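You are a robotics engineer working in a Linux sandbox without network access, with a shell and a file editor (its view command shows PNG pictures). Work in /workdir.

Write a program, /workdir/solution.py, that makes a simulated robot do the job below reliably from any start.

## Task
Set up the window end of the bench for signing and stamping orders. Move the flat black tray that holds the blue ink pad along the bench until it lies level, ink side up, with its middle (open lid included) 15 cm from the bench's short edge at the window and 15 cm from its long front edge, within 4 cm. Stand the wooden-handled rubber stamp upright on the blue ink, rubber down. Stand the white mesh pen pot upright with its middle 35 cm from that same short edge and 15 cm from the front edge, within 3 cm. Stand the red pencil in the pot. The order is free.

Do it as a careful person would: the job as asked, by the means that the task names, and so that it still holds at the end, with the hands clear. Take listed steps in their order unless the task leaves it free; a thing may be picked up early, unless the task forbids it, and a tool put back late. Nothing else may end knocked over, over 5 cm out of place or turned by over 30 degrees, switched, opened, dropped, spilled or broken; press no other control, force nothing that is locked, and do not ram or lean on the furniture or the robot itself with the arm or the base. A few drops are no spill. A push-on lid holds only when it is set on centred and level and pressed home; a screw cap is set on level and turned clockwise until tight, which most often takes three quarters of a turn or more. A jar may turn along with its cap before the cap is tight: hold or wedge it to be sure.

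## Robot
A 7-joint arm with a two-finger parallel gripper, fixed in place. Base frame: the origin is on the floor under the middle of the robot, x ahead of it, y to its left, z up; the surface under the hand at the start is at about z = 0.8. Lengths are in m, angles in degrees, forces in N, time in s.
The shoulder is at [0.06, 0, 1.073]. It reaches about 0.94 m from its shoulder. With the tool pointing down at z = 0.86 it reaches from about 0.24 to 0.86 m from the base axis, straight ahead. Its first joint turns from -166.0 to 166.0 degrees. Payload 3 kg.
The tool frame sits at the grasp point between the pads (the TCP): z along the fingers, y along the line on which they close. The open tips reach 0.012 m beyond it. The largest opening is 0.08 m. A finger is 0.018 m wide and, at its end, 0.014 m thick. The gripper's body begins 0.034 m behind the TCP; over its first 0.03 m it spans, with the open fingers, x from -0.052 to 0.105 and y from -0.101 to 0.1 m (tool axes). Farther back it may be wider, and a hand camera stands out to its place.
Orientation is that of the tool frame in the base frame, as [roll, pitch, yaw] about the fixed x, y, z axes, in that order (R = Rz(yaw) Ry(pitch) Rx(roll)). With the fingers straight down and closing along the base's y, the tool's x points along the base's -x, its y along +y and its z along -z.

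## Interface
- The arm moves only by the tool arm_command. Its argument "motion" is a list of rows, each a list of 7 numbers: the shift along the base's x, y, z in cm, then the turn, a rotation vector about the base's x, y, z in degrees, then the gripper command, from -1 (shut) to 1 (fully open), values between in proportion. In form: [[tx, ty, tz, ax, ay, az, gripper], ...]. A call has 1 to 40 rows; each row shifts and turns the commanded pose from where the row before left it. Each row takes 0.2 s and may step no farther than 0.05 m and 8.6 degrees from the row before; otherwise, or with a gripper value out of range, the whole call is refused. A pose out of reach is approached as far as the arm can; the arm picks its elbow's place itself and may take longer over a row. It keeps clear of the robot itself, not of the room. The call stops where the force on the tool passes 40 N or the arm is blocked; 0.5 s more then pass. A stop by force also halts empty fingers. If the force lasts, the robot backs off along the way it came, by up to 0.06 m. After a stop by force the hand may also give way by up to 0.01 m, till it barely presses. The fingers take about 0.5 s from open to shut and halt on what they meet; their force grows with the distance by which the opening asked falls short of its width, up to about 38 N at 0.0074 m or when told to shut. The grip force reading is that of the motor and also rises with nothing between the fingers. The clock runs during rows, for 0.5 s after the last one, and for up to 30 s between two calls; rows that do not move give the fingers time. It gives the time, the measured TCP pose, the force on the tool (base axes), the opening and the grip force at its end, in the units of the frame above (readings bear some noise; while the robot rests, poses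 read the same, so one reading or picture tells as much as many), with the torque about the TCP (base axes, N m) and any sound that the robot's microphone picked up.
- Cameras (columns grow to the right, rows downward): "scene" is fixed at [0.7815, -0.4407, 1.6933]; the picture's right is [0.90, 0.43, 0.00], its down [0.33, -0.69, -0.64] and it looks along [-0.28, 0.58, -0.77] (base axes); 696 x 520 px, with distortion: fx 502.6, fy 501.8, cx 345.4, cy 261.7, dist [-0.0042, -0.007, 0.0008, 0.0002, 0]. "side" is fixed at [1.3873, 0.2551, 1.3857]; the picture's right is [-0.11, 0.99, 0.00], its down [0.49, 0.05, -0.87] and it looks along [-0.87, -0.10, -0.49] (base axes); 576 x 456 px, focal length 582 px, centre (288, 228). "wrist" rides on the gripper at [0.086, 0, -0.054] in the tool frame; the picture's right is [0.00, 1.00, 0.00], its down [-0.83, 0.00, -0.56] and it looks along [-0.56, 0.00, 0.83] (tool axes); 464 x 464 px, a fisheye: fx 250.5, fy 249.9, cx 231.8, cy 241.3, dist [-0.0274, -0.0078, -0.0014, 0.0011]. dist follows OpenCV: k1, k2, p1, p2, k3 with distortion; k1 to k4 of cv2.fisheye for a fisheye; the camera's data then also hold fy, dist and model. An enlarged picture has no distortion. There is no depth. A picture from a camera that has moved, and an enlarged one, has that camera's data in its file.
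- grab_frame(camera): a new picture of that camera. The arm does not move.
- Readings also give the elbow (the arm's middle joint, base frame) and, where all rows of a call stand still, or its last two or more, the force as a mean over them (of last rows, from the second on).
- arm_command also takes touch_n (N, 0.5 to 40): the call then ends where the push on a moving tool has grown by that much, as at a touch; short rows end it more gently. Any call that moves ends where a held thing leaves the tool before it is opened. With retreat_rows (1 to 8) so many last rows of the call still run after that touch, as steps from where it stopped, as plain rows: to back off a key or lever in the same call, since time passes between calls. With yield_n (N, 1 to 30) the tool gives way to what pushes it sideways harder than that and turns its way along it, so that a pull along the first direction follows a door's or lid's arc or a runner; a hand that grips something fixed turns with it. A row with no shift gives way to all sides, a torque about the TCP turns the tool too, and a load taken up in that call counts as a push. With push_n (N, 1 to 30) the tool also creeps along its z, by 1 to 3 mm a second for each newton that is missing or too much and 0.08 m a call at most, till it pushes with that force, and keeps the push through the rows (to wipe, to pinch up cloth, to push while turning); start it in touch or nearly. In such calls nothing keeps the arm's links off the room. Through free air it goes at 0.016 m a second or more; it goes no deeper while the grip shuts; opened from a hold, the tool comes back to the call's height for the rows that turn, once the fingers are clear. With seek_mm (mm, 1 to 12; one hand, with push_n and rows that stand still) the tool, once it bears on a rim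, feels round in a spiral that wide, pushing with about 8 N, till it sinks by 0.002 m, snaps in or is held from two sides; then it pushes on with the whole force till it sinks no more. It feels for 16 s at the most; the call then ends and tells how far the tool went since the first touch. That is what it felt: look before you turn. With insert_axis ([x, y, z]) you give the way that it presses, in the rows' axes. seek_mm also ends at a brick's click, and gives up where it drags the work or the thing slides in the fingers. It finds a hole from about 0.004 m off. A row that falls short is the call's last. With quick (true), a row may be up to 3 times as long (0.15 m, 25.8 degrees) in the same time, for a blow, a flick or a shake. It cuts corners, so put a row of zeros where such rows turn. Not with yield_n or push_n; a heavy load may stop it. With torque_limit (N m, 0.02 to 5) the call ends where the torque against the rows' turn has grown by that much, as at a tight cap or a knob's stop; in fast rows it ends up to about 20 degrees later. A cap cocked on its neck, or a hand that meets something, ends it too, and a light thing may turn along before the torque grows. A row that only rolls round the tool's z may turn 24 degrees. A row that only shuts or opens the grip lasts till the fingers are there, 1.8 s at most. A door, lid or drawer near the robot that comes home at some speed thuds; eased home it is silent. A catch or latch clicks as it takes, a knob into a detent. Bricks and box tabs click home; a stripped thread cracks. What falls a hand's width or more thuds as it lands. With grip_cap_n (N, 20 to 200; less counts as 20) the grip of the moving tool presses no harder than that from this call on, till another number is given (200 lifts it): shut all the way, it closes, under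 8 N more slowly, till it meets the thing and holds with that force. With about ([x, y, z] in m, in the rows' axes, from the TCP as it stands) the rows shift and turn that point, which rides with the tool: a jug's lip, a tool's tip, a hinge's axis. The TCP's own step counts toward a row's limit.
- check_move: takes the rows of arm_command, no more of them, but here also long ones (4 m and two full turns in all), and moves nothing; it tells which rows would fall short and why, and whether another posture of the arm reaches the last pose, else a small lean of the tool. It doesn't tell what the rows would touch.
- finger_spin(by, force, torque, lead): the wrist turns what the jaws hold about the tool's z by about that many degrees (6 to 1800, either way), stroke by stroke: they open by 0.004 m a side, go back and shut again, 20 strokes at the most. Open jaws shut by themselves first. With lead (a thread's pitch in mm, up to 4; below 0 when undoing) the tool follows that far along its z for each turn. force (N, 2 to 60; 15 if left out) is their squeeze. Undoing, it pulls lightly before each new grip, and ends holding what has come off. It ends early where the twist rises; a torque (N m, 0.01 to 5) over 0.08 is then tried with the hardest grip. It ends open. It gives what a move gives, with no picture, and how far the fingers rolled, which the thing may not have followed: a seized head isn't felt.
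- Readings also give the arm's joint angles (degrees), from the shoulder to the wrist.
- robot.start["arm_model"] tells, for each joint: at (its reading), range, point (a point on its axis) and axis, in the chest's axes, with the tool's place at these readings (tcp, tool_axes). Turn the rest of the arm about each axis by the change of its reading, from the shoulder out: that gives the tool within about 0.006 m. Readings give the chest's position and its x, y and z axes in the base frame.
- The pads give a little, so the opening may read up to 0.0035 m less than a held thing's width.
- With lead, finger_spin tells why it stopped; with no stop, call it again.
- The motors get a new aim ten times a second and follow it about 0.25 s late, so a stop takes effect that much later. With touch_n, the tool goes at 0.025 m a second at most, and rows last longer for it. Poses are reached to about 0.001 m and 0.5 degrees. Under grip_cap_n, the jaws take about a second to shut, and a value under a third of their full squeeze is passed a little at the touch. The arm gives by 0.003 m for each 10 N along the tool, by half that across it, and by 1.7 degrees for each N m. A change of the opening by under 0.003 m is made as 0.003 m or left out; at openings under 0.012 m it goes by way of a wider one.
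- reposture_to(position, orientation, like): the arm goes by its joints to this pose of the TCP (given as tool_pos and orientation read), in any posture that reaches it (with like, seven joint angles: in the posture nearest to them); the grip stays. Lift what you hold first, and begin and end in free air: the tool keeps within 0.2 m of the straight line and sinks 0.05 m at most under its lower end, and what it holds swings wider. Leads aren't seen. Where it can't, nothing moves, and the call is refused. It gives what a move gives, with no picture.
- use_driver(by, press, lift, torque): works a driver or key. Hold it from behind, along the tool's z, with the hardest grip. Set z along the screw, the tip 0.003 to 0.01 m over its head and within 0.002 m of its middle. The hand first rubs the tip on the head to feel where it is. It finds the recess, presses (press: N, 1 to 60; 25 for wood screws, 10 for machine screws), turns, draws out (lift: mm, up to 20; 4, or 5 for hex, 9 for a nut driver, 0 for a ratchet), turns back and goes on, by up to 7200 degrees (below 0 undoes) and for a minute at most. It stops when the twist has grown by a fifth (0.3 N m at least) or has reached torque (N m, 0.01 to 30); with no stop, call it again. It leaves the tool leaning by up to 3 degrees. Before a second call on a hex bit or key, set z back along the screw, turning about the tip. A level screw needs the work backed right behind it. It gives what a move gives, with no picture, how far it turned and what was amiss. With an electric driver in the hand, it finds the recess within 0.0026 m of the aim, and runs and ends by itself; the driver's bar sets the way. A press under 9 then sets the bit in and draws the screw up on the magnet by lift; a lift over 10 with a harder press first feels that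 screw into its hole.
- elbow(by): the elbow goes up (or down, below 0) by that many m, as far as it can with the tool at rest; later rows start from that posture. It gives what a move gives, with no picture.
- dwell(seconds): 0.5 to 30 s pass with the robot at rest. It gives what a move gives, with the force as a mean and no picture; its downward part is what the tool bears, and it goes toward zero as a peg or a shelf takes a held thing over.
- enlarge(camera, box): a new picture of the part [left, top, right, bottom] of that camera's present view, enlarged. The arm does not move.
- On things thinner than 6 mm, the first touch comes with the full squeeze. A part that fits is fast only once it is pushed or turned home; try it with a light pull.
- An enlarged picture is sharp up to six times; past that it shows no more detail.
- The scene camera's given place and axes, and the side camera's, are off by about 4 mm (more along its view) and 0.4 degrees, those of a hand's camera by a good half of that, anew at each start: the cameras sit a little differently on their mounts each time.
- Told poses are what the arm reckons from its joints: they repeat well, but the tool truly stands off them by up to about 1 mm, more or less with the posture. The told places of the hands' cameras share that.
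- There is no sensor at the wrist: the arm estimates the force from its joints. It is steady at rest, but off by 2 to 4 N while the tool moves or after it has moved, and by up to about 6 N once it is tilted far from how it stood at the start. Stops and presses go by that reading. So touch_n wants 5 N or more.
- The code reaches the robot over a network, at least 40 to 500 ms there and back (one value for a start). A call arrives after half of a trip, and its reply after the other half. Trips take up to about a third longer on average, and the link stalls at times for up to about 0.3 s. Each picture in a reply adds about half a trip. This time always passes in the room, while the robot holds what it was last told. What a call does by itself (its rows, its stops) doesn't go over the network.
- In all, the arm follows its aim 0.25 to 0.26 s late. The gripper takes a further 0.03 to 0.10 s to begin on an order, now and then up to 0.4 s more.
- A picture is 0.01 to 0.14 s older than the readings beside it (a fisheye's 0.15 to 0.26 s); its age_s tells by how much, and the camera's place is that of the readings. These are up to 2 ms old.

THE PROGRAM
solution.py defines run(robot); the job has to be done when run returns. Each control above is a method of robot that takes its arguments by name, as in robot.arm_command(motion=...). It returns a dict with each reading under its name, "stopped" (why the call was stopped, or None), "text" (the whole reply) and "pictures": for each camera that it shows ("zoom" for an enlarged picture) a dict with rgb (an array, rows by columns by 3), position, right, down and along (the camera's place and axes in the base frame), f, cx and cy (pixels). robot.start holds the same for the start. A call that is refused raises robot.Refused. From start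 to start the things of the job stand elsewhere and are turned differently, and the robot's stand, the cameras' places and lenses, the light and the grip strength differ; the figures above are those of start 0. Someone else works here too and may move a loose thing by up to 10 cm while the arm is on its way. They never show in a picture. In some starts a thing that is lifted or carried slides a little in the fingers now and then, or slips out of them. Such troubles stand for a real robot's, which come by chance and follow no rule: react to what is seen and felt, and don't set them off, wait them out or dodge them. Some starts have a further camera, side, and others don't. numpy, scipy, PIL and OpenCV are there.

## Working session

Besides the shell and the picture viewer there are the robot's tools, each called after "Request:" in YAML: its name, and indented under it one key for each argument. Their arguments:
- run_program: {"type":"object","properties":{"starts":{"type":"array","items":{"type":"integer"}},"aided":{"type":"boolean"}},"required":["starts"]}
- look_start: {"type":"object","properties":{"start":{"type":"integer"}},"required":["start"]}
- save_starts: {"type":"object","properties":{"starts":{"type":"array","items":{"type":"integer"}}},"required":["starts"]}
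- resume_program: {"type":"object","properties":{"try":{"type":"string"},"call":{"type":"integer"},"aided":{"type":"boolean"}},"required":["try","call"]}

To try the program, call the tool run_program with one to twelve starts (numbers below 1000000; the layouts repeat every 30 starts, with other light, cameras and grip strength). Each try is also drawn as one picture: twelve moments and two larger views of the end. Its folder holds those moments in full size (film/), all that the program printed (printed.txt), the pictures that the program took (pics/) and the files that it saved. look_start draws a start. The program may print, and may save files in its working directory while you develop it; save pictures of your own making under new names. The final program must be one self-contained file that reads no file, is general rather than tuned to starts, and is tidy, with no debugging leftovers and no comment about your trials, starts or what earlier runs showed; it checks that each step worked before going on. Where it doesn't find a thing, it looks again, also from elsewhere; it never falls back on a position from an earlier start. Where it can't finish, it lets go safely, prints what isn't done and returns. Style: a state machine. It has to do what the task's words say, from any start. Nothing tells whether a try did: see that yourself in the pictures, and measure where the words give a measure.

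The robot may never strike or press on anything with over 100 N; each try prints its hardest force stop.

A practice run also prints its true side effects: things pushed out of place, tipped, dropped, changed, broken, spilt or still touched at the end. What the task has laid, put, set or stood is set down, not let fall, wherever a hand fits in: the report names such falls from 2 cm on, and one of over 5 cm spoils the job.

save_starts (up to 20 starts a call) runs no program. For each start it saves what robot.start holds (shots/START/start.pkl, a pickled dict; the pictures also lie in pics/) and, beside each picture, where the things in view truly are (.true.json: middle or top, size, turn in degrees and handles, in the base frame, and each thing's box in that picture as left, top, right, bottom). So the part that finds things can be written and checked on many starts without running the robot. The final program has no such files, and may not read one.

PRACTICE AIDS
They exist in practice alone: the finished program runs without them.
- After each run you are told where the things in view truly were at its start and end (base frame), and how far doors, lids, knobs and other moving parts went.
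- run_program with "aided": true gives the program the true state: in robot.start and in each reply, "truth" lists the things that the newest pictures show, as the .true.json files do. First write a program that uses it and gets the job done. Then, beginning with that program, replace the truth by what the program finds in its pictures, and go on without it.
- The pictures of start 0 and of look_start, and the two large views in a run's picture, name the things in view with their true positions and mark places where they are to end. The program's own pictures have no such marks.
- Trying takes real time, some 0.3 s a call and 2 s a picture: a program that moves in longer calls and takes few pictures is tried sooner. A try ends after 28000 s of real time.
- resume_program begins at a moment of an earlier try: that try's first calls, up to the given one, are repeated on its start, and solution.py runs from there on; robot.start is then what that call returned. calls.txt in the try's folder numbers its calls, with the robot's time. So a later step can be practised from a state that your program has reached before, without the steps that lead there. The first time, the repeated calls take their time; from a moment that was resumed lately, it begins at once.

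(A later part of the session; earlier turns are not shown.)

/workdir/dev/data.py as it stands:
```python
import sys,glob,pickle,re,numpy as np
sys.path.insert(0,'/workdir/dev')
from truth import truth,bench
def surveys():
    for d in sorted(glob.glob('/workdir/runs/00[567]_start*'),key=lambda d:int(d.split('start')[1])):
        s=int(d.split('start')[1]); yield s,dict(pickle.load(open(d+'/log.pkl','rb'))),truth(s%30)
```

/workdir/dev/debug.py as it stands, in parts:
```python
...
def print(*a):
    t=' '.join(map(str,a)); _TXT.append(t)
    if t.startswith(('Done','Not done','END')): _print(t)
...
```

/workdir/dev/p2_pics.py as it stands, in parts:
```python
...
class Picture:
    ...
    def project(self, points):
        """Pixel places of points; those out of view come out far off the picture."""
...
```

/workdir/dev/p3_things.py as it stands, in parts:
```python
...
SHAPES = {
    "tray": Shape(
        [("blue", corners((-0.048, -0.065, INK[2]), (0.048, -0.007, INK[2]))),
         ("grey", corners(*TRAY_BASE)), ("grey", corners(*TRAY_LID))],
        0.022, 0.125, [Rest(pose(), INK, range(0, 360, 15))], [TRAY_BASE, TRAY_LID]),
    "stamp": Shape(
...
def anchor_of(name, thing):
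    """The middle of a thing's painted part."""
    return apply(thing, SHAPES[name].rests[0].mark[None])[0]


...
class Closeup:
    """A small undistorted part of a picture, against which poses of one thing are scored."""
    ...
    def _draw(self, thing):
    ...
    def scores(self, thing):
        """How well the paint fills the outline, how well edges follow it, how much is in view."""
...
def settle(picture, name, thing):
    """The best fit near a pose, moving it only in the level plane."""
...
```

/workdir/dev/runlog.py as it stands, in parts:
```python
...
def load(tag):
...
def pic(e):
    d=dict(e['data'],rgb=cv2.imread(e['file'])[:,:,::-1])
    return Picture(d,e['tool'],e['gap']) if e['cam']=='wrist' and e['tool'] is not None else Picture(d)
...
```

```bash
cd /workdir/dev && grep -v '^ *$' ../runs/022_start46/dbg.txt | cut -c1-220 | head -170
```

```text
0 find_bench None t=0 j=[60, -7, 0, 115, 0, 72, 61]
     7 reposture_to None [32.5, 0.8, -25.1, 106.2, 0.4, 73.2, -0.4]
   edge 0.176 n5
     10 reposture_to None [32.5, 0.8, -25.1, 106.2, 0.4, 73.2, -0.4]
   edge 0.172 n3
   edge 0.000 n3
   edge 0.169 n3
   edge 0.204 n3
   tray at [0.621, 0.152, 0.0] tilt 0 err [-2, -2, 0]
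   stamp at [0.306, 0.279, 0.0] tilt 0 err [-6, 1, 0]
   pot at [0.756, 0.129, 0.0] tilt 0 err [-2, -3, 0]
   pencil at [0.937, 0.129, 0.004] tilt 0 err [13, -13, 0]
   pencil at [0.915, 0.126, 0.004] tilt 0 err [-4, 0, 0]
19 survey None t=24 j=[56, -1, 5, 110, 0, 70, 16]
32 inspect tray t=46 j=[6, 24, -8, 84, 4, 72, -12]
35 make_plan tray t=50 j=[22, 7, 3, 118, 0, 56, 0]
   plan tray cost 0.21 room 18 to [0.15, 0.15, 0.0] tilt 0/0 n 19 cpu 0.2
35 approach tray t=50 j=[22, 7, 3, 118, 0, 56, 0]
43 grasp tray t=61 j=[25, 22, 5, 121, -3, 37, -22]
   feel left 5.3 z 0.8163 f [0.3, -0.4, -0.2]
   held gap 0.0021 nominal err [-3, -3, 0]
   held gap 0.0021 nominal err [1, -4, 0]
   held gap 0.0021 nominal err [4, -2, 0]
57 place tray t=80 j=[46, 29, 29, 125, -26, 31, -56]
59 review tray t=84 j=[38, 15, 38, 126, -14, 43, -64]
   tray at [0.149, 0.15, 0.0] tilt 0 err [2, -1, 0]
62 inspect stamp t=86 j=[38, 15, 38, 126, -14, 43, -64]
     64 reposture_to None [72.8, 4.6, 3.4, 122.2, -0.1, 53.3, -73.9]
67 make_plan stamp t=96 j=[65, 25, -13, 93, 6, 63, -4]
   plan stamp cost 0.29 room 17 to [0.18, 0.16, 0.01] tilt 15/15 n 8 cpu 0.4
67 approach stamp t=96 j=[65, 25, -13, 93, 6, 63, -4]
75 grasp stamp t=108 j=[56, 27, 0, 109, -19, 34, -121]
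   feel left 1.3 z 0.8556 f [0.0, -1.7, 0.0]
   held gap 0.0308 nominal err [0, -1, 0]
   held gap 0.0308 nominal err [1, 0, 0]
85 place stamp t=122 j=[75, 23, -4, 116, -19, 46, -65]
   feel left 0.8 z 0.8774 f [0.2, -0.5, -0.8]
   feel left 25.0 z 0.8702 f [0.5, -0.5, 0.9]
89 review stamp t=129 j=[77, 16, -3, 112, -16, 57, -66]
   stamp at [0.184, 0.16, 0.014] tilt 0 err [1, -1, 0]
92 inspect pot t=131 j=[77, 16, -3, 112, -16, 57, -66]
     95 reposture_to None [11.0, 14.4, 0.3, 107.4, 0.1, 58.4, 0.0]
97 make_plan pot t=142 j=[11, 14, 0, 107, 0, 58, 0]
   plan pot cost 0.08 room 41 to [0.35, 0.15, 0.0] tilt 0/0 n 18 cpu 0.6
97 approach pot t=142 j=[11, 14, 0, 107, 0, 58, 0]
105 grasp pot t=154 j=[0, 17, 10, 118, -4, 45, -123]
   feel left 0.8 z 0.8833 f [1.3, -1.2, 0.2]
   held gap 0.0032 nominal err [0, 2, 0]
   held gap 0.0032 nominal err [0, 2, 0]
   held gap 0.0032 nominal err [1, 1, 0]
118 place pot t=172 j=[25, 7, 28, 138, -6, 36, -78]
   feel left 0.7 z 0.8914 f [0.5, -0.5, -1.8]
   feel left 24.6 z 0.8836 f [0.7, -0.9, 1.8]
122 review pot t=180 j=[24, -3, 29, 134, 2, 48, -84]
   pot at [0.352, 0.149, 0.0] tilt 0 err [1, -1, 0]
125 inspect pencil t=182 j=[24, -3, 29, 134, 2, 48, -84]
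     127 reposture_to None [47.0, -4.3, 5.6, 133.0, 0.1, 51.4, -82.6]
130 make_plan pencil t=191 j=[19, 34, -24, 80, 14, 69, -8]
   plan pencil cost 0.93 room 24 to [0.34, 0.15, 0.08] tilt 22/44 n 30 cpu 0.3
130 approach pencil t=191 j=[19, 34, -24, 80, 14, 69, -8]
138 grasp pencil t=204 j=[18, 31, -13, 114, -23, 21, -116]
   feel left 5.7 z 0.8145 f [1.5, -1.8, 0.6]
   held gap 0.0059 nominal err [-2, 1, -1]
   held gap 0.0059 nominal err [-2, 1, 0]
   held gap 0.0059 nominal err [-2, 1, 0]
   held gap 0.0059 nominal err [-1, 1, 2]
154 place pencil t=230 j=[36, 3, 9, 122, 47, 69, -119]
   feel left 0.8 z 0.9987 f [-1.3, 0.0, 0.7]
   feel left 0.9 z 0.9464 f [0.0, -0.9, 0.7]
   feel left 1.5 z 0.9397 f [-1.1, 0.2, 4.0]
159 review pencil t=246 j=[32, 9, 1, 119, 44, 74, -128]
   pencil at [0.335, 0.149, 0.075] tilt 53 err [-1, 1, 0]
162 check pencil t=248 j=[32, 9, 1, 119, 44, 74, -128]
168 search tray t=260 j=[39, 0, 18, 120, 0, 60, 92]
     187 reposture_to None [61.0, -7.5, 2.8, 122.9, 0.4, 64.6, 88.3]
     197 reposture_to None [-7.5, 35.7, -0.4, 62.9, -0.1, 81.5, 17.3]
search (tray): not found
199 recover tray t=304 j=[-8, 36, 0, 63, 0, 82, 17]
200 search tray t=305 j=[-8, 36, 0, 63, 0, 82, 17]
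     202 reposture_to None [57.8, 5.4, 3.6, 107.4, -0.2, 67.2, 16.6]
search (tray): not found
230 recover tray t=350 j=[8, 37, -24, 63, 14, 82, 11]
231 check tray t=352 j=[7, 38, -24, 63, 14, 82, 11]
237 finish None t=363 j=[48, 0, 10, 120, 0, 60, 92]
Not done: the ink tray is not at its place; the stamp is not standing on the ink.
END t 362.6 tries {'tray': 12, 'stamp': 1, 'pot': 1, 'pencil': 1} cpu 30
```

```bash
cd /workdir/dev && cat p3_things.py p4_bench.py; cat runlog.py
```

```text
# ---------------------------------------------------------------- the four things

INK = np.array([0.0, -0.036, 0.014])                   # the ink's middle in the tray's frame
INK_HALF = np.array([0.048, 0.029])
LID_FLOOR = 0.004
TRAY_BASE = (-0.055, -0.072, 0), (0.055, 0, 0.016)
TRAY_LID = (-0.055, 0, 0), (0.055, 0.072, 0.009)
STAMP_BLOCK = (-0.031, -0.016, 0), (0.031, 0.016, 0.019)
KNOB_RADIUS, KNOB_Z = 0.016, 0.062
POT_RADIUS, POT_HEIGHT = 0.041, 0.098
PENCIL_HALF, PENCIL_RADIUS = 0.086, 0.004


def rod(start, end, radius, end_radius=None):
    """A round piece of the pencil, along x."""
    points = np.vstack([ring(radius, start, 8), ring(end_radius or radius, end, 8)])
    return points[:, [2, 0, 1]]


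# A way in which a thing can rest on a level top, the point of it at which its paint stands out
# most, and the yaws to try.
Rest = namedtuple("Rest", "pose mark yaws")
STAMP_LYING = pose((0, 0, KNOB_RADIUS), x=90)

# parts: convex pieces with their paint, the first paint being the one to look for.
# blob, size: the width and the reach of the patch of that paint.  boxes: the room that it takes.
Shape = namedtuple("Shape", "parts blob size rests boxes")
SHAPES = {
    "tray": Shape(
        [("blue", corners((-0.048, -0.065, INK[2]), (0.048, -0.007, INK[2]))),
         ("grey", corners(*TRAY_BASE)), ("grey", corners(*TRAY_LID))],
        0.022, 0.125, [Rest(pose(), INK, range(0, 360, 15))], [TRAY_BASE, TRAY_LID]),
    "stamp": Shape(
        [("tan", corners((-0.030, -0.014, 0.004), (0.030, 0.014, 0.018))),
         ("tan", np.vstack([ring(0.011, 0.018), ring(0.0075, 0.033)])),
         ("tan", np.vstack([ring(0.0075, 0.033), ring(0.012, 0.051)])),
         ("tan", ball(KNOB_RADIUS, KNOB_Z))],
        0.011, 0.05,
        [Rest(pose(), 0.03 * UP, range(0, 180, 15)),
         *(Rest(STAMP_LYING, z * UP, range(0, 360, 15)) for z in (0.014, 0.055))],
        [STAMP_BLOCK, ((-0.014, -0.014, 0), (0.014, 0.014, KNOB_Z + KNOB_RADIUS))]),
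    "pot": Shape(
        [("white", np.vstack([ring(POT_RADIUS, 0, 32), ring(POT_RADIUS, POT_HEIGHT, 32)]))],
        0.022, 0.07, [Rest(pose(), POT_HEIGHT / 2 * UP, [0])],
        [((-x, -y, 0), (x, y, POT_HEIGHT)) for x, y in ring(POT_RADIUS, 0, 16)[1:4, :2]]),
    "pencil": Shape(
        [("red", rod(-0.063, 0.073, 0.0037)), ("white", rod(-0.075, -0.063, 0.0032)),
         (None, rod(-PENCIL_HALF, -0.075, 0.003)), (None, rod(0.073, PENCIL_HALF, 0.0037, 0.001))],
        0.03, 0.095,
        [Rest(pose(PENCIL_RADIUS * UP), np.array([0.005, 0, 0]), range(0, 360, 6))],
        [((-PENCIL_HALF, -0.004, -0.004), (PENCIL_HALF, 0.004, 0.004))]),
}
Sighting = namedtuple("Sighting", "score pose")
SURE = 0.6                                             # the score from which a fit is believed
LEAST_FILL = 0.2, 0.4                                  # edges without the right paint do not count
THROUGH_MESH = 0.72                                    # the share of its score left in the pot


def anchor_of(name, thing):
    """The middle of a thing's painted part."""
    return apply(thing, SHAPES[name].rests[0].mark[None])[0]


def moved(name, before, after):
    """How far a thing has gone between two poses; a turn that it doesn't show counts as none."""
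    a, b = [apply(p, box_points(SHAPES[name].boxes, 0.01)) for p in (before, after)]
    if name == "pot":
        return np.linalg.norm(a.mean(0) - b.mean(0)) + POT_HEIGHT / 2 * np.linalg.norm(
            before[:3, 2] - after[:3, 2])
    return spatial.cKDTree(a).query(b)[0].max() if name != "tray" else np.linalg.norm(
        a - b, axis=1).max()


def aligned(name, thing, like):
    """Of the poses in which a thing takes the same room, the one most like another pose."""
    if name == "pot":
        return shifted(like, thing[:3, 3] - like[:3, 3])
    return thing @ pose(z=180) if name != "tray" and thing[:3, 0] @ like[:3, 0] < 0 else thing


def over_ink_half(tray, point):
    return box_distance(apply(np.linalg.inv(tray), point[None])[0] * [1, 1, 0], *TRAY_BASE) <= 0


class Closeup:
    """A small undistorted part of a picture, against which poses of one thing are scored."""

    def __init__(self, picture, shape, centre, most_pixels=128):
        self.shape, self.origin = shape, picture.origin
        distance = np.linalg.norm(centre - picture.origin)
        along = (centre - picture.origin) / distance
        right = unit(np.cross(picture.axes[1], along))
        self.axes = np.array([right, np.cross(along, right), along])
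        half = (shape.size + 0.025) / distance
        self.size = int(np.clip(2 * half * picture.focal[0], 32, most_pixels))
        self.focal = self.size / (2 * half)
        span = (np.arange(2 * self.size) + 0.5) / (2 * self.focal) - half
        x, y = np.meshgrid(span, span)
        points = self.origin + np.dstack([x, y, np.ones_like(x)]) @ self.axes
        paints = list(dict.fromkeys(paint for paint, _ in shape.parts if paint))
        log, self.open, *maps = [cv2.resize(m, (self.size,) * 2, interpolation=cv2.INTER_AREA)
                                 for m in picture.sample(points, "log", "open", *paints)]
        self.open = cv2.erode(self.open, np.ones((5, 5)))
        self.paints = dict(zip(paints, maps))
        # Wood in front of the ink may be the stamp, so it does not speak against the tray.
        self.counted = {paint: self.open * (self.paints["grey"] if paint == "blue" else 1)
                        for paint in paints}
        gx, gy = self._slopes(log)
        self.edges = ((gx + 1j * gy) ** 2).sum(-1) / ((gx * gx + gy * gy).sum(-1) + 0.02 ** 2)
        self.margin = max(2, round(0.008 / distance * self.focal))

    @staticmethod
    def _slopes(image):
        return [cv2.Sobel(image, cv2.CV_32F, dx, 1 - dx, scale=1 / 8) for dx in (1, 0)]

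    def _draw(self, thing):
        masks = {}
        for paint, points in self.shape.parts:
            local = (apply(thing, points) - self.origin) @ self.axes.T
            pixels = 3 * (local[:, :2] / np.maximum(local[:, 2:], 0.01) * self.focal
                          + self.size / 2) - 0.5
            mask = masks.setdefault(paint, np.zeros((3 * self.size,) * 2, np.uint8))
            cv2.fillConvexPoly(mask, cv2.convexHull(np.int32(pixels * 16)), 255, shift=4)
        return {paint: np.float32(cv2.resize(mask, (self.size,) * 2, interpolation=cv2.INTER_AREA))
                / 255 for paint, mask in masks.items()}

    def scores(self, thing):
        """How well the paint fills the outline, how well edges follow it, how much is in view."""
        masks = self._draw(thing)
        fills, weights = [], []
        for paint, seen in self.paints.items():
            mask = masks[paint]
            band = np.minimum(8 * cv2.blur(mask, (2 * self.margin + 1,) * 2), 1)
            band *= self.counted[paint]
            band /= band.sum() + 1e-6
            a, b = mask - (mask * band).sum(), seen - (seen * band).sum()
            spread = ((a * a * band).sum() + 1e-6) * ((b * b * band).sum() + 0.04 ** 2)
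            fills.append((a * b * band).sum() / np.sqrt(spread))
            weights.append(0.25 if weights else 1.0)
        gx, gy = self._slopes(cv2.GaussianBlur(sum(masks.values()), (3, 3), 0))
        on = (gx != 0) | (gy != 0)
        slope = gx[on] + 1j * gy[on]
        length, in_view = np.abs(slope), self.open[on]
        follow = (self.edges[on] * slope.conj() ** 2).real / length
        return (np.average(fills, weights=weights),
                (follow * in_view).sum() / ((length * in_view).sum() + 1e-6),
                (length * in_view).sum() / (length.sum() + 1e-6))

    def score(self, thing):
        fill, follow, in_view = self.scores(thing)
        return (fill + 2 * follow) / 3 * ramp(in_view, 0.3, 0.8)


def refine(score, place, steps, tries=120):
    """The best pose among place(change), searched from no change with the given first steps."""
    simplex = np.vstack([np.zeros(len(steps)), np.eye(len(steps))])
    result = optimize.minimize(lambda x: -score(place(x * steps)), simplex[0], method="Nelder-Mead",
                               options=dict(initial_simplex=simplex, xatol=0.05, fatol=0.002,
                                            maxfev=tries))
    return Sighting(-result.fun, place(result.x * steps))


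def blobs(picture, shape, z, near, radius, count):
    """The places at a height where a thing's paint stands out most."""
    step = 0.004
    span = np.arange(-radius - 0.13, radius + 0.13, step)
    grid = level_grid(pose([near[0], near[1], z]), span, span)
    paint, seen = picture.sample(grid, shape.parts[0][0], "open")
    inner = cv2.GaussianBlur(paint * seen, (0, 0), shape.blob / step)
    paint = cv2.blur(paint, (3, 3))
    around = []
    for shift in np.round(ring(shape.size / step, 0, 16)[:, :2]).astype(int):
        there, known = [np.roll(m, shift, (0, 1)) for m in (paint, seen)]
        around.append(np.where(known > 0.9, there, inner))
    contrast = cv2.GaussianBlur(inner - np.sort(around, axis=0)[4:12].mean(0), (0, 0), 2)
    peaks = (contrast >= cv2.dilate(contrast, np.ones((11, 11)))) & (contrast > 0.015)
    peaks &= np.linalg.norm(grid[..., :2] - near[:2], axis=-1) < radius
    return grid[peaks][np.argsort(-contrast[peaks])[:count]]


def settle(picture, name, thing):
    """The best fit near a pose, moving it only in the level plane."""
    def place(change):
        return shifted(spun(thing, (name != "pot") * change[2]), [*change[:2], 0])

    closeup = Closeup(picture, SHAPES[name], anchor_of(name, thing))
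    score, thing = refine(closeup.score, place, np.array([0.004, 0.004, 3]))
    return Sighting(score * ramp(closeup.scores(thing)[0], *LEAST_FILL), thing)


def sightings(picture, name, near, radius, floor=BENCH_Z, count=4):
    """The poses of a thing, resting on a floor near a place, that fit a picture best."""
    shape, found = SHAPES[name], []
    for rest in shape.rests:
        mark = apply(rest.pose, rest.mark[None])[0]
        for centre in blobs(picture, shape, floor + mark[2], near, radius, count):
            thing = max((pose(centre, z=yaw) @ shifted(rest.pose, -mark) for yaw in rest.yaws),
                        key=Closeup(picture, shape, centre).score)
            found.append(settle(picture, name, thing))
    return found


def pencil_in_pot(pot, azimuth, lean, end, foot):
    """The pencil with one end on the pot's floor, so far off its middle, leaning the other way."""
    return (pose(pot[:3, 3], z=azimuth) @ pose((foot, 0, 0.006), y=90 - lean)
            @ pose((-PENCIL_HALF, 0, 0), z=90 - 90 * end))


def sight_pencil_in_pot(picture, pot):
    closeup = Closeup(picture, SHAPES["pencil"], pot[:3, 3] + 0.075 * UP, 160)
    azimuth, end = max(itertools.product(range(0, 360, 6), (1, -1)), key=lambda c: closeup.score(
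        pencil_in_pot(pot, c[0], 35, c[1], 0.033)))

    def place(change):
        aside = pose((0, np.clip(change[3], -0.015, 0.015), 0))
        return pencil_in_pot(pot, azimuth + change[0], np.clip(35 + change[1], 5, 42), end,
                             np.clip(0.033 + change[2], -0.03, 0.04)) @ aside

    found = refine(closeup.score, place, np.array([3, 3, 0.003, 0.002]))
    return found._replace(score=found.score / THROUGH_MESH)


# ---------------------------------------------------------------- free room

class Bench:
    """The bench's frame, a map of the fixed clutter on it, and the things as last seen.

    A cell of the map counts as taken until some picture has shown bare wood through it.
    """

    CELL, START = 0.005, -0.1
    LAYERS = ((0.015, 0.035), (0.11, 0.15))            # probed at a height, taken to reach another

    def __init__(self, frame, free_spots):
        self.frame, self.inverse = frame, np.linalg.inv(frame)
        self.grid = level_grid(frame, np.arange(self.START, 1.5, self.CELL),
                               np.arange(self.START, 0.7, self.CELL))
        self.free = np.zeros((len(self.LAYERS), *self.grid.shape[:2]), bool)
        self.free[:, :, self.local(self.grid[0])[:, 1] < 0.02] = True
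        for spot in free_spots:
            self.free[:, np.linalg.norm(self.grid - self.at(*spot), axis=-1) < 0.13] = True
        self.things = {}
        self._gaps = None

    def at(self, along, across, height=0.0):
        return apply(self.frame, np.array([[along, across, height]]))[0]

    def local(self, points):
        return points @ self.inverse[:3, :3].T + self.inverse[:3, 3]

    def carve(self, picture):
        for free, (height, _) in zip(self.free, self.LAYERS):
            bare, seen = picture.sample(self.grid + height * UP, "bare", "open")
            free |= cv2.morphologyEx(np.uint8(bare * seen > 0.6), cv2.MORPH_OPEN,
                                     np.ones((3, 3))) > 0
        self._gaps = None

    def note(self, name, thing):
        """Records a thing's pose; no fixed clutter can be where it stands."""
        self.things[name] = thing
        for free, (height, _) in zip(self.free, self.LAYERS):
            free |= self.distance_to(name, self.grid + min(height, 0.09) * UP) < 0.015
        self._gaps = None

    def riders(self, name):
        """The things that rest on or in a thing."""
        level = self.things[name][2, 3] + 0.004
        return [n for n, thing in self.things.items() if n != name and thing[2, 3] > level + 0.001
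                and self.distance_to(name, np.append(thing[:2, 3], level)) < 0]

    def shift(self, name, thing):
        """Moves a thing, and with it what it carries."""
        change = thing @ np.linalg.inv(self.things[name])
        for n in [name, *self.riders(name)]:
            self.things[n] = change @ self.things[n]

    def distance_to(self, name, points):
        inverse = np.linalg.inv(self.things[name])
        points = points @ inverse[:3, :3].T + inverse[:3, 3]
        if name == "pot":
            return prism_distance(np.hypot(points[..., 0], points[..., 1]) - POT_RADIUS,
                                  np.abs(points[..., 2] - POT_HEIGHT / 2) - POT_HEIGHT / 2)
        return np.min([box_distance(points, *box) for box in SHAPES[name].boxes], axis=0)

    def room(self, points, skip=()):
        """The distance from points to the wall, the clutter and the things not skipped."""
        if self._gaps is None:
            taken = [ndimage.binary_opening(~free, np.ones((3, 3))) for free in self.free]
            self._gaps = [self.CELL * (ndimage.distance_transform_edt(~t)
                                       - ndimage.distance_transform_edt(t)) for t in taken]
        along, across, height = np.moveaxis(self.local(points), -1, 0)
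        cell = tuple(np.clip(np.round((v - self.START) / self.CELL).astype(int), 0, n - 1)
                     for v, n in zip((along, across), self.grid.shape))
        room = along.copy()
        for gaps, (_, top) in zip(self._gaps, self.LAYERS):
            room = np.minimum(room, prism_distance(gaps[cell] - self.CELL / 2, height - top))
        for name, thing in self.things.items():
            if name not in skip:
                close = np.abs(points - thing[:3, 3]).max(-1) < 0.15
                room[close] = np.minimum(room[close], self.distance_to(name, points[close]))
        return room

    def hand_room(self, tools, gap, skip=()):
        """The least room around the hand at each of several poses."""
        fingers = apply(tools, box_points(finger_boxes(gap), 0.03))
        body = apply(tools, HAND_POINTS)
        return np.min([self.room(fingers, skip).min(-1), self.room(body, skip).min(-1),
                       body[..., 2].min(-1) - BENCH_Z + 0.005], axis=0)

    def thing_room(self, name, poses, skip=()):
        """The least room around a thing, and what it carries, at each of several poses."""
        load = [name, *(n for n in self.riders(name) if n not in skip)]
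        points = np.vstack([apply(np.linalg.inv(self.things[name]) @ self.things[n],
                                  box_points(SHAPES[n].boxes, 0.02)) for n in load])
        return self.room(apply(poses, points), (*load, *skip)).min(-1)
from lib import *
import pickle,os,json
NM={'tray':'ink pad','stamp':'rubber stamp','pot':'pen pot','pencil':'pencil'}
def load(tag):
    run=sorted(glob.glob(f'/workdir/runs/{tag}*'))[0]
    D=pickle.load(open(run+'/log.pkl','rb')); files=sorted(glob.glob(run+'/pics/*.json'),key=lambda f:int(os.path.basename(f).split('_')[0]))
    metas=[(f,json.load(open(f))) for f in files]; out=[]; k=0
    for e in D['log']:
        for c,p in e['cams'].items():
            if e['n']==0: f=run+f'/pics/000_{c}.json'
            else:
                while not(metas[k][0].endswith(f'_{c}.json') and '/000_' not in metas[k][0]): k+=1
                f=metas[k][0]; k+=1
            out.append(dict(e,cam=c,data=p,file=f[:-5]+'.png'))
    return D,out
def pic(e):
    d=dict(e['data'],rgb=cv2.imread(e['file'])[:,:,::-1])
    return Picture(d,e['tool'],e['gap']) if e['cam']=='wrist' and e['tool'] is not None else Picture(d)
def truth(e,name):
    for t in e['truth'] or []:
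        if t['name']==NM[name]: return t
def draw(e,things=None,crop=None):
    P=pic(e); im=cv2.imread(e['file']); S=2; im=cv2.resize(im,None,fx=S,fy=S,interpolation=cv2.INTER_CUBIC)
    for n,p in (things or []):
        for paint,pts in SHAPES[n].parts:
            px=P.project(apply(p,pts)[None])[0]
            if (px>-50).all(): cv2.polylines(im,[cv2.convexHull(np.int32((px+.5)*S))],True,(0,255,0),1)
    cv2.putText(im,f"{e['n']} {e['state']} {e['name']}",(5,30),0,1,(0,255,255),2); return im
if __name__=='__main__':
    D,L=load(sys.argv[1]); a,b=int(sys.argv[2]),int(sys.argv[3])
    ims=[draw(e,list((e['things'] or {}).items()) if len(sys.argv)>6 else None) for e in L if a<=e['n']<=b]
    cv2.imwrite('/workdir/m1.png',mont(ims,int(sys.argv[4]),int(sys.argv[5]))); print(len(ims))
```

View /workdir/runs/022_start44/film.png

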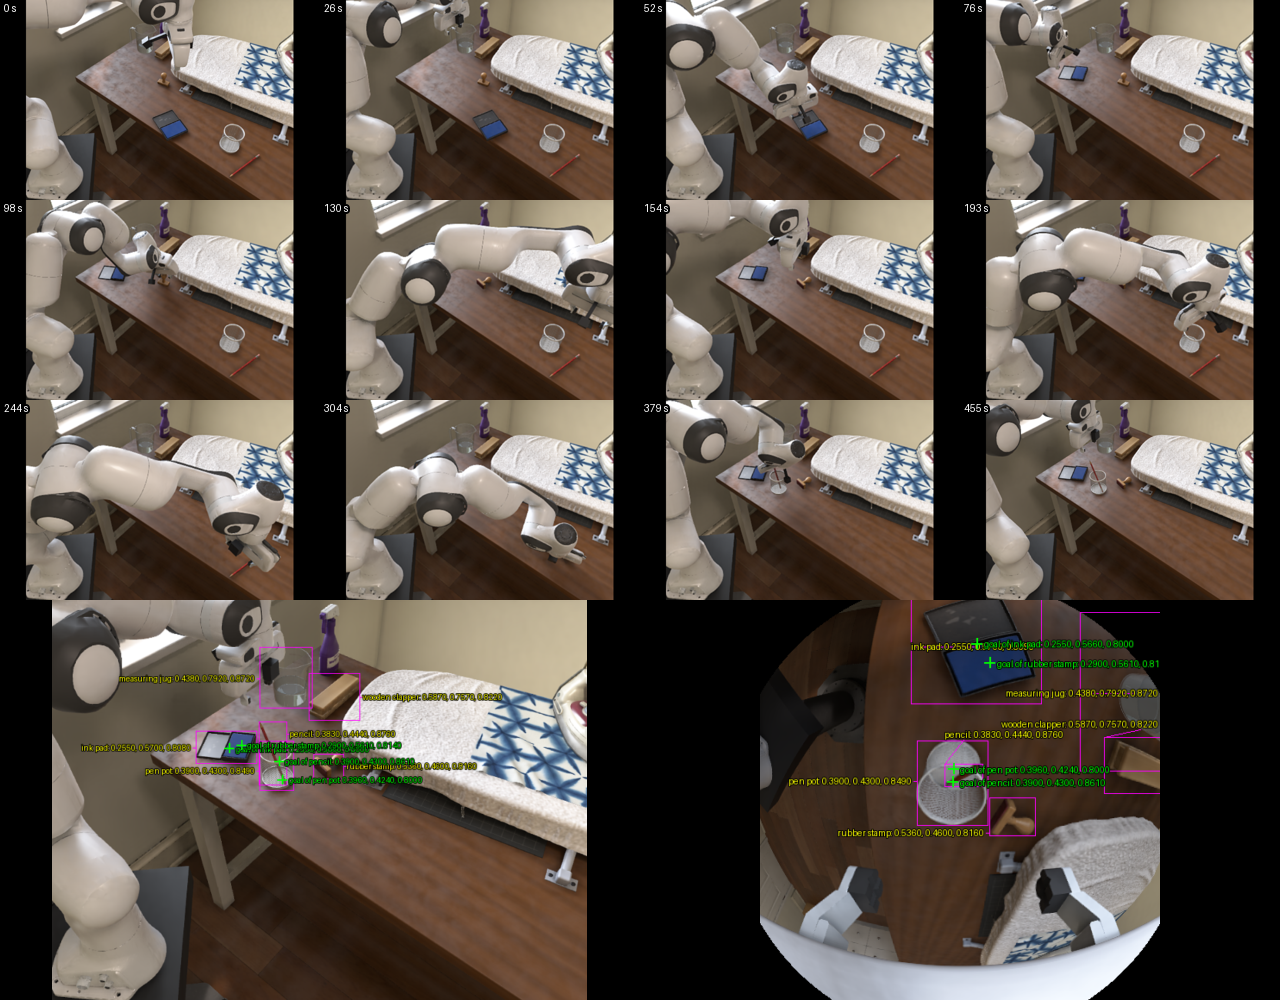

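```bash
cd /workdir/dev && cat t25.py; cat lib.py | head -40; python3 runlog.py 022_start46 160 170 3 420 1
```

```text
from runlog import *
class R: pass
D,L=load(sys.argv[1]); start=pickle.load(open(sorted(glob.glob('/workdir/shots/*/start.pkl'))[0],'rb'))
r=R(); r.start=start; j=Job(r); b=j.bench=Bench(D['frame'],()); b.free=np.unpackbits(D['free'])[:b.free.size].reshape(b.free.shape)>0; b.things=dict(D['things']); j.planner=pl=Planner(b,j.arm.chain)
if __name__=='__main__':
    P=b.things['pencil']; print('pencil ends',b.local(apply(P,np.array([[-.086,0,0],[.086,0,0]]))),'shoulder',b.local(j.arm.chain.shoulder),'dist',np.linalg.norm((P[:3,3]-j.arm.chain.shoulder)[:2]))
    p=pl.pick('pencil',j.goals_for('pencil')); print('direct',p and (p.cost,p.room))
    p=pl.pick('pencil',j.parking_for('pencil')); print('park',p and (p.cost,p.room))
    for p in pl.rakes():
        b.things['pencil']=p.goal.pose; o=pl.pick('pencil',j.goals_for('pencil')); b.things['pencil']=P
        print('rake',round(p.cost,2),round(p.room,4),b.local(p.goal.pose[:3,3]),'tilt',hand_tilt(P@p.grasp.pick).round(),'onward',o and round(o.room,4))
    im=np.dstack([b.free[0]*255,b.free[1]*255,b.free[1]*255]).astype(np.uint8).transpose(1,0,2)[::-1]
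    im=cv2.resize(im,None,fx=3,fy=3,interpolation=0)
    e=b.local(apply(P,np.array([[-.086,0,0],[.086,0,0]])))[:,:2]; px=[(int((x+.1)/.005*3),int(im.shape[0]-(y+.1)/.005*3)) for x,y in e]; cv2.line(im,*px,(0,0,255),3)
    w=[e for e in L if e['state']=='inspect' and e['name']=='pencil'][0]
    cv2.imwrite('/workdir/m1.png',np.hstack([im,cv2.resize(cv2.imread(w['file']),(480,480))]))
import glob,sys
sys.path.insert(0,'/workdir/dev')
for _f in sorted(glob.glob('/workdir/dev/p[0-9]_*.py')): exec(compile(open(_f).read(),_f,'exec'))
from data import *; from mont import mont
np.set_printoptions(precision=3,suppress=True,linewidth=200)
def tool_of(r):
    m=np.eye(4); m[:3,:3]=Rotation.from_euler('xyz',r['orientation'],degrees=True).as_matrix(); m[:3,3]=r['tool_pos']; return m
def wrist(r,tool=None,gap=0.08):
    p=r['pictures']['wrist']
    if tool is None:
        A=np.array([p['right'],p['down'],p['along']]); At=np.array([[0,1,0],[-.828,0,-.561],[-.561,0,.828]])
        tool=np.eye(4); tool[:3,:3]=Rotation.from_matrix(A.T@At).as_matrix(); tool[:3,3]=p['position']-tool[:3,:3]@[0.0852,0,-0.0558]
    return Picture(p,tool,gap)
def true_bench(T):
    o,u,v,y=bench(T); return pose([*o,0.8],z=y)
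3
```

View /workdir/m1.png

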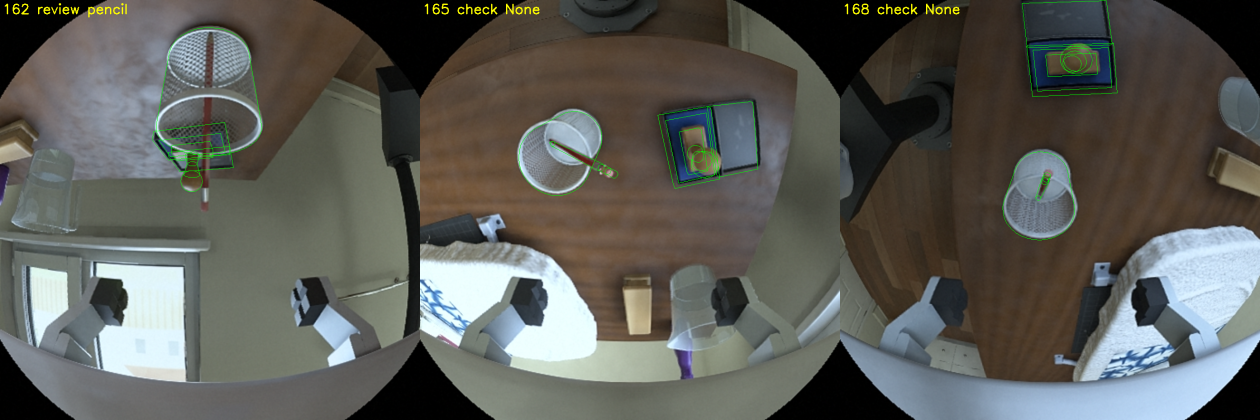

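```bash
cd /workdir/dev && cat > t30.py <<'E'
from runlog import *
for tag in sys.argv[1:]:
    D,L=load(tag)
    for e in L:
        if e['state'] in('check',) and e['cam']=='wrist':
            P=pic(e); out=[]
            for n in ('tray','stamp','pot'):
                if n not in e['things']: continue
                th=e['things'][n]; c=Closeup(P,SHAPES[n],anchor_of(n,th)); s=settle(P,n,th)
                out.append(f"{n} {s.score:.2f} {np.round(c.scores(s.pose),2)}")
            print(tag,e['n'],' | '.join(out))
E
python3 t30.py 022_start38 022_start39 022_start42 022_start43 022_start44 022_start45 022_start46 022_start48 022_start49 021_start30 021_start31 021_start32 021_start33 021_start35 021_start36; cat p2_pics.py | head -120
```

```text
022_start38 247 tray 0.76 [0.67 0.81 1.  ] | stamp 0.83 [0.81 0.84 1.  ] | pot 0.81 [0.65 0.89 1.  ]
022_start38 250 tray 0.80 [0.72 0.85 0.9 ] | stamp 0.92 [0.88 0.93 1.  ] | pot 0.80 [0.6 0.9 1. ]
022_start39 231 tray 0.72 [0.72 0.72 1.  ] | stamp 0.90 [0.85 0.92 1.  ] | pot 0.80 [0.63 0.89 1.  ]
022_start39 234 tray 0.79 [0.73 0.84 0.79] | stamp 0.77 [0.85 0.93 0.73] | pot 0.79 [0.58 0.89 1.  ]
022_start42 225 tray 0.77 [0.75 0.79 1.  ] | stamp 0.92 [0.88 0.94 1.  ] | pot 0.76 [0.5  0.88 1.  ]
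022_start42 228 tray 0.82 [0.76 0.86 0.89] | stamp 0.94 [0.9  0.95 1.  ] | pot 0.88 [0.8  0.92 1.  ]
022_start43 208 tray 0.72 [0.68 0.74 1.  ] | stamp 0.82 [0.83 0.81 1.  ] | pot 0.86 [0.8 0.9 1. ]
022_start43 211 tray 0.75 [0.67 0.79 1.  ] | stamp 0.90 [0.86 0.92 1.  ] | pot 0.88 [0.83 0.9  1.  ]
022_start44 315 tray 0.87 [0.83 0.88 1.  ] | stamp 0.68 [0.48 0.79 1.  ] | pot 0.81 [0.69 0.87 1.  ]
022_start44 318 tray 0.86 [0.82 0.88 0.9 ] | stamp 0.73 [0.56 0.82 1.  ] | pot 0.90 [0.86 0.92 1.  ]
022_start45 204 tray 0.77 [0.73 0.79 1.  ] | stamp 0.87 [0.83 0.89 1.  ] | pot 0.89 [0.85 0.9  1.  ]
022_start45 207 tray 0.80 [0.71 0.85 0.99] | stamp 0.90 [0.83 0.94 1.  ] | pot 0.92 [0.91 0.92 1.  ]
022_start46 165 tray 0.34 [0.31 0.79 1.  ] | stamp 0.76 [0.51 0.89 1.  ] | pot 0.86 [0.79 0.9  1.  ]
022_start46 168 tray 0.21 [0.26 0.85 0.85] | stamp 0.82 [0.57 0.94 1.  ] | pot 0.94 [0.92 0.95 1.  ]
022_start46 234 stamp 0.76 [0.5  0.89 1.  ] | pot 0.88 [0.82 0.91 1.  ]
022_start46 237 stamp 0.81 [0.58 0.93 1.  ] | pot 0.84 [0.68 0.93 1.  ]
022_start48 173 tray 0.67 [0.43 0.79 1.  ] | stamp 0.75 [0.6  0.83 1.  ] | pot 0.87 [0.82 0.89 1.  ]
022_start48 176 tray 0.72 [0.43 0.86 0.96] | stamp 0.86 [0.71 0.94 1.  ] | pot 0.93 [0.91 0.94 1.  ]
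022_start49 183 tray 0.72 [0.73 0.71 1.  ] | stamp 0.73 [0.7  0.75 1.  ] | pot 0.85 [0.77 0.89 1.  ]
022_start49 186 tray 0.78 [0.72 0.8  0.84] | stamp 0.81 [0.75 0.85 0.8 ] | pot 0.89 [0.82 0.93 1.  ]
021_start30 166 tray 0.70 [0.64 0.72 1.  ] | stamp 0.81 [0.77 0.83 1.  ] | pot 0.88 [0.75 0.95 1.  ]
021_start30 169 tray 0.75 [0.65 0.8  1.  ] | stamp 0.88 [0.79 0.92 1.  ] | pot 0.91 [0.9  0.91 1.  ]
021_start31 166 tray 0.65 [0.42 0.77 1.  ] | stamp 0.86 [0.75 0.91 1.  ] | pot 0.86 [0.72 0.93 1.  ]
021_start31 169 tray 0.72 [0.41 0.88 0.91] | stamp 0.88 [0.74 0.95 1.  ] | pot 0.90 [0.88 0.91 1.  ]
021_start32 169 tray 0.75 [0.68 0.79 1.  ] | stamp 0.89 [0.84 0.92 1.  ] | pot 0.84 [0.72 0.89 1.  ]
021_start32 172 tray 0.79 [0.62 0.88 0.91] | stamp 0.92 [0.84 0.95 1.  ] | pot 0.81 [0.69 0.87 1.  ]
021_start33 176 tray 0.69 [0.64 0.71 1.  ] | stamp 0.75 [0.72 0.77 1.  ] | pot 0.85 [0.79 0.88 1.  ]
021_start33 179 tray 0.75 [0.67 0.8  0.85] | stamp 0.85 [0.76 0.89 0.84] | pot 0.93 [0.92 0.93 1.  ]
021_start35 203 tray 0.72 [0.59 0.78 1.  ] | stamp 0.72 [0.62 0.78 1.  ] | pot 0.85 [0.69 0.93 1.  ]
021_start35 206 tray 0.72 [0.67 0.74 0.89] | stamp 0.84 [0.8  0.87 1.  ] | pot 0.88 [0.88 0.87 1.  ]
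021_start36 165 tray 0.74 [0.66 0.78 1.  ] | stamp 0.92 [0.88 0.94 1.  ] | pot 0.78 [0.55 0.89 1.  ]
021_start36 168 tray 0.78 [0.66 0.85 0.9 ] | stamp 0.93 [0.9  0.95 1.  ] | pot 0.92 [0.88 0.93 1.  ]

# ---------------------------------------------------------------- pictures

class Picture:
    """One picture with its camera model and maps of how far each pixel is of each paint."""

    def __init__(self, data, tool=None, gap=None):
        self.origin = np.array(data["position"], float)
        self.axes = Rotation.from_matrix([data["right"], data["down"], data["along"]]).as_matrix()
        self.focal = np.array([data["f"], data.get("fy", data["f"])])
        self.centre = np.array([data["cx"], data["cy"]])
        self.dist = np.array(data.get("dist", np.zeros(5)), float)
        self.fisheye = data.get("model") == "fisheye"
        self.on_hand = tool is not None
        rgb = cv2.GaussianBlur(np.asarray(data["rgb"], np.float32), (0, 0), 0.6)
        self.maps = self._paints(rgb)
        self.maps["open"] = np.ones(rgb.shape[:2], np.float32)
        if self.on_hand:
            self.maps["open"] -= self._hidden_by_hand(tool, gap)

    @staticmethod
    def _paints(rgb):
        log = np.log(rgb + 4)
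        redness, warmth = log[..., 0] - log[..., 1], log[..., 0] - log[..., 2]
        green, blue = rgb[..., 1], rgb[..., 2]
        wood = (warmth > 0.45) & (redness < 0.6)
        level = np.median(green[wood]) if wood.any() else np.median(green)
        neutral = ramp(warmth, 0.45, 0.25)
        yellow = (1.25 * green - blue - 0.2 * rgb[..., 0]) / level * ramp(warmth, 0.3, 0.55)
        yellow = cv2.morphologyEx(yellow, cv2.MORPH_CLOSE, np.ones((5, 5)))
        white = neutral * ramp(blue / level, 0.8, 1.8) * ramp(warmth, -0.5, -0.3)
        wood_yellow = np.median(yellow[wood]) if wood.any() else 0.0
        return {
            "log": log,
            "blue": ramp(-warmth, 0.35, 0.75) * ramp((blue - rgb[..., 0]) / level, 0.2, 0.45),
            "red": ramp(redness, 0.45, 0.85),
            "grey": ramp(warmth, 0.55, 0.2),
            "white": cv2.morphologyEx(white, cv2.MORPH_CLOSE, np.ones((5, 5))),
            "tan": ramp(yellow, 0.5 * wood_yellow, wood_yellow + 0.45),
            "bare": np.maximum(ramp(warmth, 0.3, 0.5), ramp(blue / level, 1.1, 0.9))
                    * ramp(warmth, -0.4, -0.2),
        }

    def _hidden_by_hand(self, tool, gap):
        height, width = self.maps["open"].shape
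        pixels = np.stack(np.meshgrid(np.arange(0, width, 4), np.arange(0, height, 4)), -1)
        rays = self.rays(pixels + 1.5) @ tool[:3, :3]
        eye = (self.origin - tool[:3, 3]) @ tool[:3, :3]
        hidden = np.zeros(rays.shape[:2], bool)
        for low, high in HAND_BOXES[:2] + finger_boxes(gap):
            a, b = (np.array(low) - 0.003 - eye) / rays, (np.array(high) + 0.003 - eye) / rays
            hidden |= np.minimum(a, b).max(-1).clip(0) < np.maximum(a, b).min(-1)
        return cv2.resize(np.float32(hidden), (width, height))

    def _fisheye_gain(self, angle):
        return np.polyval([*self.dist[3::-1], 1.0], angle ** 2)

    def rays(self, pixels):
        xy = (pixels - self.centre) / self.focal
        radius = np.linalg.norm(xy, axis=-1, keepdims=True) + 1e-9
        angle = np.arctan(radius)
        if self.fisheye:
            for _ in range(4):
                angle = radius / self._fisheye_gain(angle)
        return np.concatenate([xy / radius * np.sin(angle), np.cos(angle)], -1) @ self.axes

    def project(self, points):
        """Pixel places of points; those out of view come out far off the picture."""
        x, y, z = np.moveaxis((points - self.origin) @ self.axes.T, -1, 0)
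        radius, k = np.hypot(x, y) + 1e-9, self.dist
        angle = np.arctan2(radius, z)
        if self.fisheye:
            gain = angle * self._fisheye_gain(angle) / radius
            a, b = x * gain, y * gain
        else:
            a, b = x / np.maximum(z, 1e-3), y / np.maximum(z, 1e-3)
            r2 = a * a + b * b
            gain = 1 + r2 * (k[0] + r2 * (k[1] + r2 * k[4]))
            a, b = (a * gain + 2 * k[2] * a * b + k[3] * (r2 + 2 * a * a),
                    b * gain + 2 * k[3] * a * b + k[2] * (r2 + 2 * b * b))
        pixels = np.stack([a, b], -1) * self.focal + self.centre
        return np.float32(np.where(angle[..., None] < 1.08, pixels, -100))

    def sample(self, points, *names):
        """The named maps at a 2-D array of points."""
        pixels = self.project(points)
        return [cv2.remap(self.maps[n], pixels, None, cv2.INTER_LINEAR) for n in names]

    def cast(self, points, z=BENCH_Z):
        """Where the lines of sight through points meet a level plane."""
        d = points - self.origin
        return self.origin + d * ((z - self.origin[2]) / np.minimum(d[..., 2:], -1e-3))


def level_grid(frame, xs, ys):
    """Points on the x-y plane of a frame, indexed [x, y]."""
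    x, y = np.meshgrid(xs, ys, indexing="ij")
    return frame[:3, 3] + x[..., None] * frame[:3, 0] + y[..., None] * frame[:3, 1]


# ---------------------------------------------------------------- the bench's corner

EDGE_STEP = 0.003
MIN_FRONT, MIN_END = 0.075, 0.03                       # the strengths that make an edge believed


def grain_direction(pictures):
    """The direction, modulo 90 degrees, that the straight lines in the wood run in."""
    votes = np.zeros(180)
    span = np.arange(-0.4, 0.4, EDGE_STEP)
    for picture in pictures:
        grid = level_grid(pose([*picture.origin[:2], BENCH_Z]), span, span)
        log, grey, seen = picture.sample(grid, "log", "grey", "open")
        gx, gy = np.gradient(cv2.GaussianBlur(log[..., 0], (0, 0), 1.5))
        tensor = ndimage.gaussian_filter((gx + 1j * gy) ** 2, 4)
        wood = cv2.erode(np.uint8((grey < 0.5) & (seen > 0.9)), np.ones((15, 15))) > 0
        bins = np.round(np.degrees(np.angle(tensor[wood]))).astype(int) % 180
        votes += np.bincount(bins, np.minimum(np.abs(tensor[wood]) ** 0.5, 0.02), 180)
    return np.argmax(ndimage.gaussian_filter1d(votes, 2, mode="wrap")) / 2
```

```bash
cd /workdir/dev && cat > t31.py <<'E'
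from runlog import *
ims=[]
for tag in sys.argv[1:]:
    D,L=load(tag)
    e=[e for e in L if e['state']=='check' and e['cam']=='wrist'][0]
    P=pic(e); th=e['things']['tray']; c=Closeup(P,SHAPES['tray'],anchor_of('tray',th))
    px=P.project(anchor_of('tray',th)[None])[0].astype(int); im=cv2.imread(e['file'])
    crop=cv2.resize(im[px[1]-70:px[1]+70,px[0]-70:px[0]+70],(256,256))
    g=lambda m: cv2.resize(np.uint8(np.dstack([m]*3)*255),(256,256))
    m=c._draw(th)
    ims.append(np.hstack([crop,g(c.paints['blue']),g(c.paints['grey']),g(c.counted['blue']),g(m['blue'])]))
cv2.imwrite('/workdir/m1.png',np.vstack(ims))
E
python3 t31.py 022_start46 022_start48 022_start45
```

```text
(no output)
```

View /workdir/m1.png

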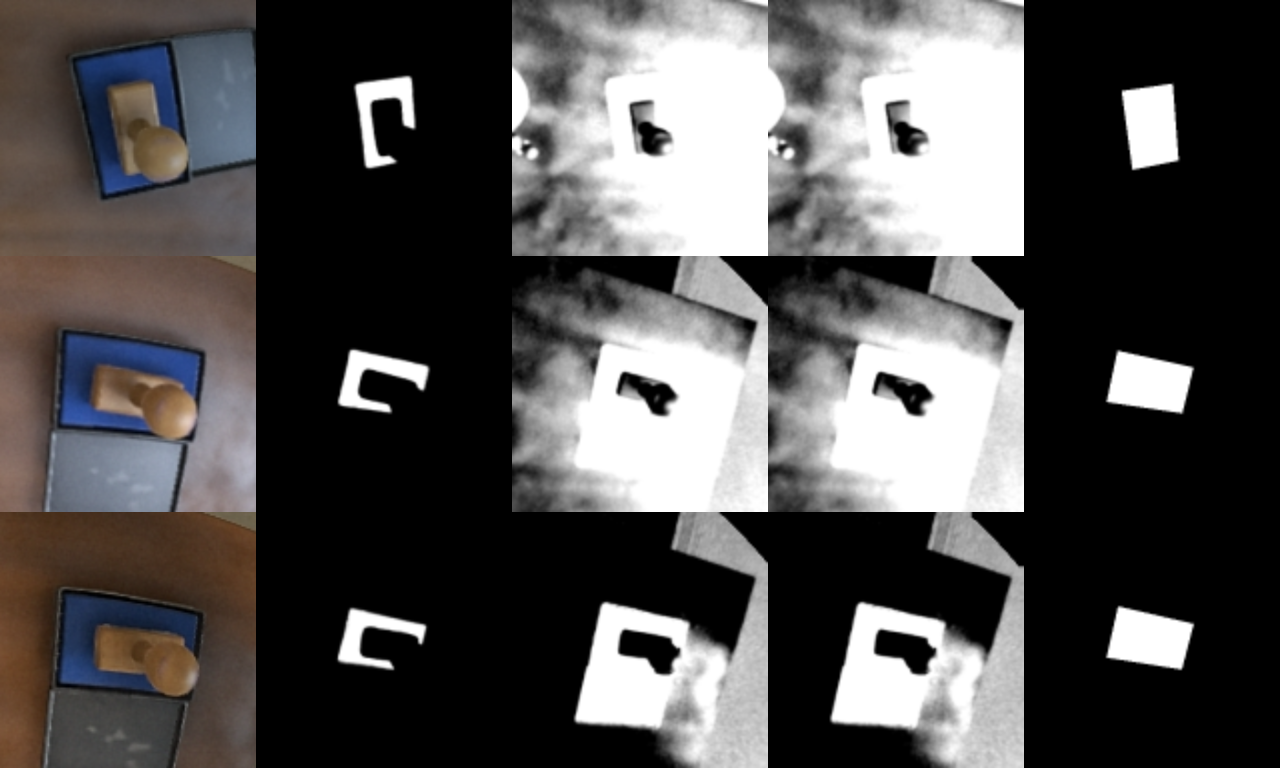

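```bash
cd /workdir/dev && cat t27.py; echo ------; cat t28.py; echo -----; cat ed.py; ls ../runs | wc -l
```

```text
from runlog import *
import random
def contrast(c,thing):
    m=c._draw(thing)['red']; band=np.minimum(8*cv2.blur(m,(2*c.margin+1,)*2),1)*(1-m); r=c.paints['red']
    return (r*m).sum()/(m.sum()+1e-6),(r*band).sum()/(band.sum()+1e-6)
rows=[];fal=[]
for run in sorted(glob.glob('/workdir/runs/021_*')+glob.glob('/workdir/runs/016_*')):
    D,L=load(os.path.basename(run))
    for e in [e for e in L if e['cam']=='wrist' and e['state'] in('find_bench','survey') and e['n']>10]:
        P=pic(e); t=truth(e,'pencil')
        for s in sightings(P,'pencil',P.origin,0.45):
            c=Closeup(P,SHAPES['pencil'],anchor_of('pencil',s.pose)); ok=t and np.linalg.norm(s.pose[:3,3]-t['centre'])<0.04
            if s.score>0.45: (rows if ok else fal).append((s.score,*c.scores(s.pose)[:2],*contrast(c,s.pose),np.linalg.norm(s.pose[:3,3]-P.origin),int(run.split('start')[1])))
print(len(rows)); print(np.percentile(rows,[0,5,25,50,100],axis=0)); print(np.array(sorted(fal)[::-1][:12]))
------
from runlog import *
from collections import defaultdict
rows=defaultdict(list)
for run in sorted(glob.glob('/workdir/runs/021_*')+glob.glob('/workdir/runs/016_*'))[int(sys.argv[1])::2]:
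    D,L=load(os.path.basename(run))
    for e in [e for e in L if e['cam']=='wrist' and e['state'] in('inspect','approach','check') and e['things']]:
        P=pic(e)
        for n in ([e['name']] if e['name'] else e['things']):
            t=truth(e,n); th=e['things'].get(n)
            if t is None or th is None or np.linalg.norm(th[:2,3]-t['centre'][:2])>0.03: continue
            if n=='pencil' and th[2,3]>0.83:
                s=sight_pencil_in_pot(P,e['things']['pot']); c=Closeup(P,SHAPES[n],e['things']['pot'][:3,3]+0.075*UP,160); k='inpot'
            else: s=settle(P,n,th); c=Closeup(P,SHAPES[n],anchor_of(n,th)); k=n
            rows[k].append((s.score,*c.scores(s.pose)[:2]))
for k,r in rows.items(): print(k,len(r),np.percentile(r,[0,5,50],axis=0).T.round(2).tolist())
-----
def sub(f,a,b):
    s=open(f).read(); assert s.count(a)==1,(f,a,s.count(a)); open(f,'w').write(s.replace(a,b))
def between(f,a,b,new):
    s=open(f).read(); i=s.index(a); j=s.index(b,i) if b else len(s); open(f,'w').write(s[:i]+new+s[j:])
91
```

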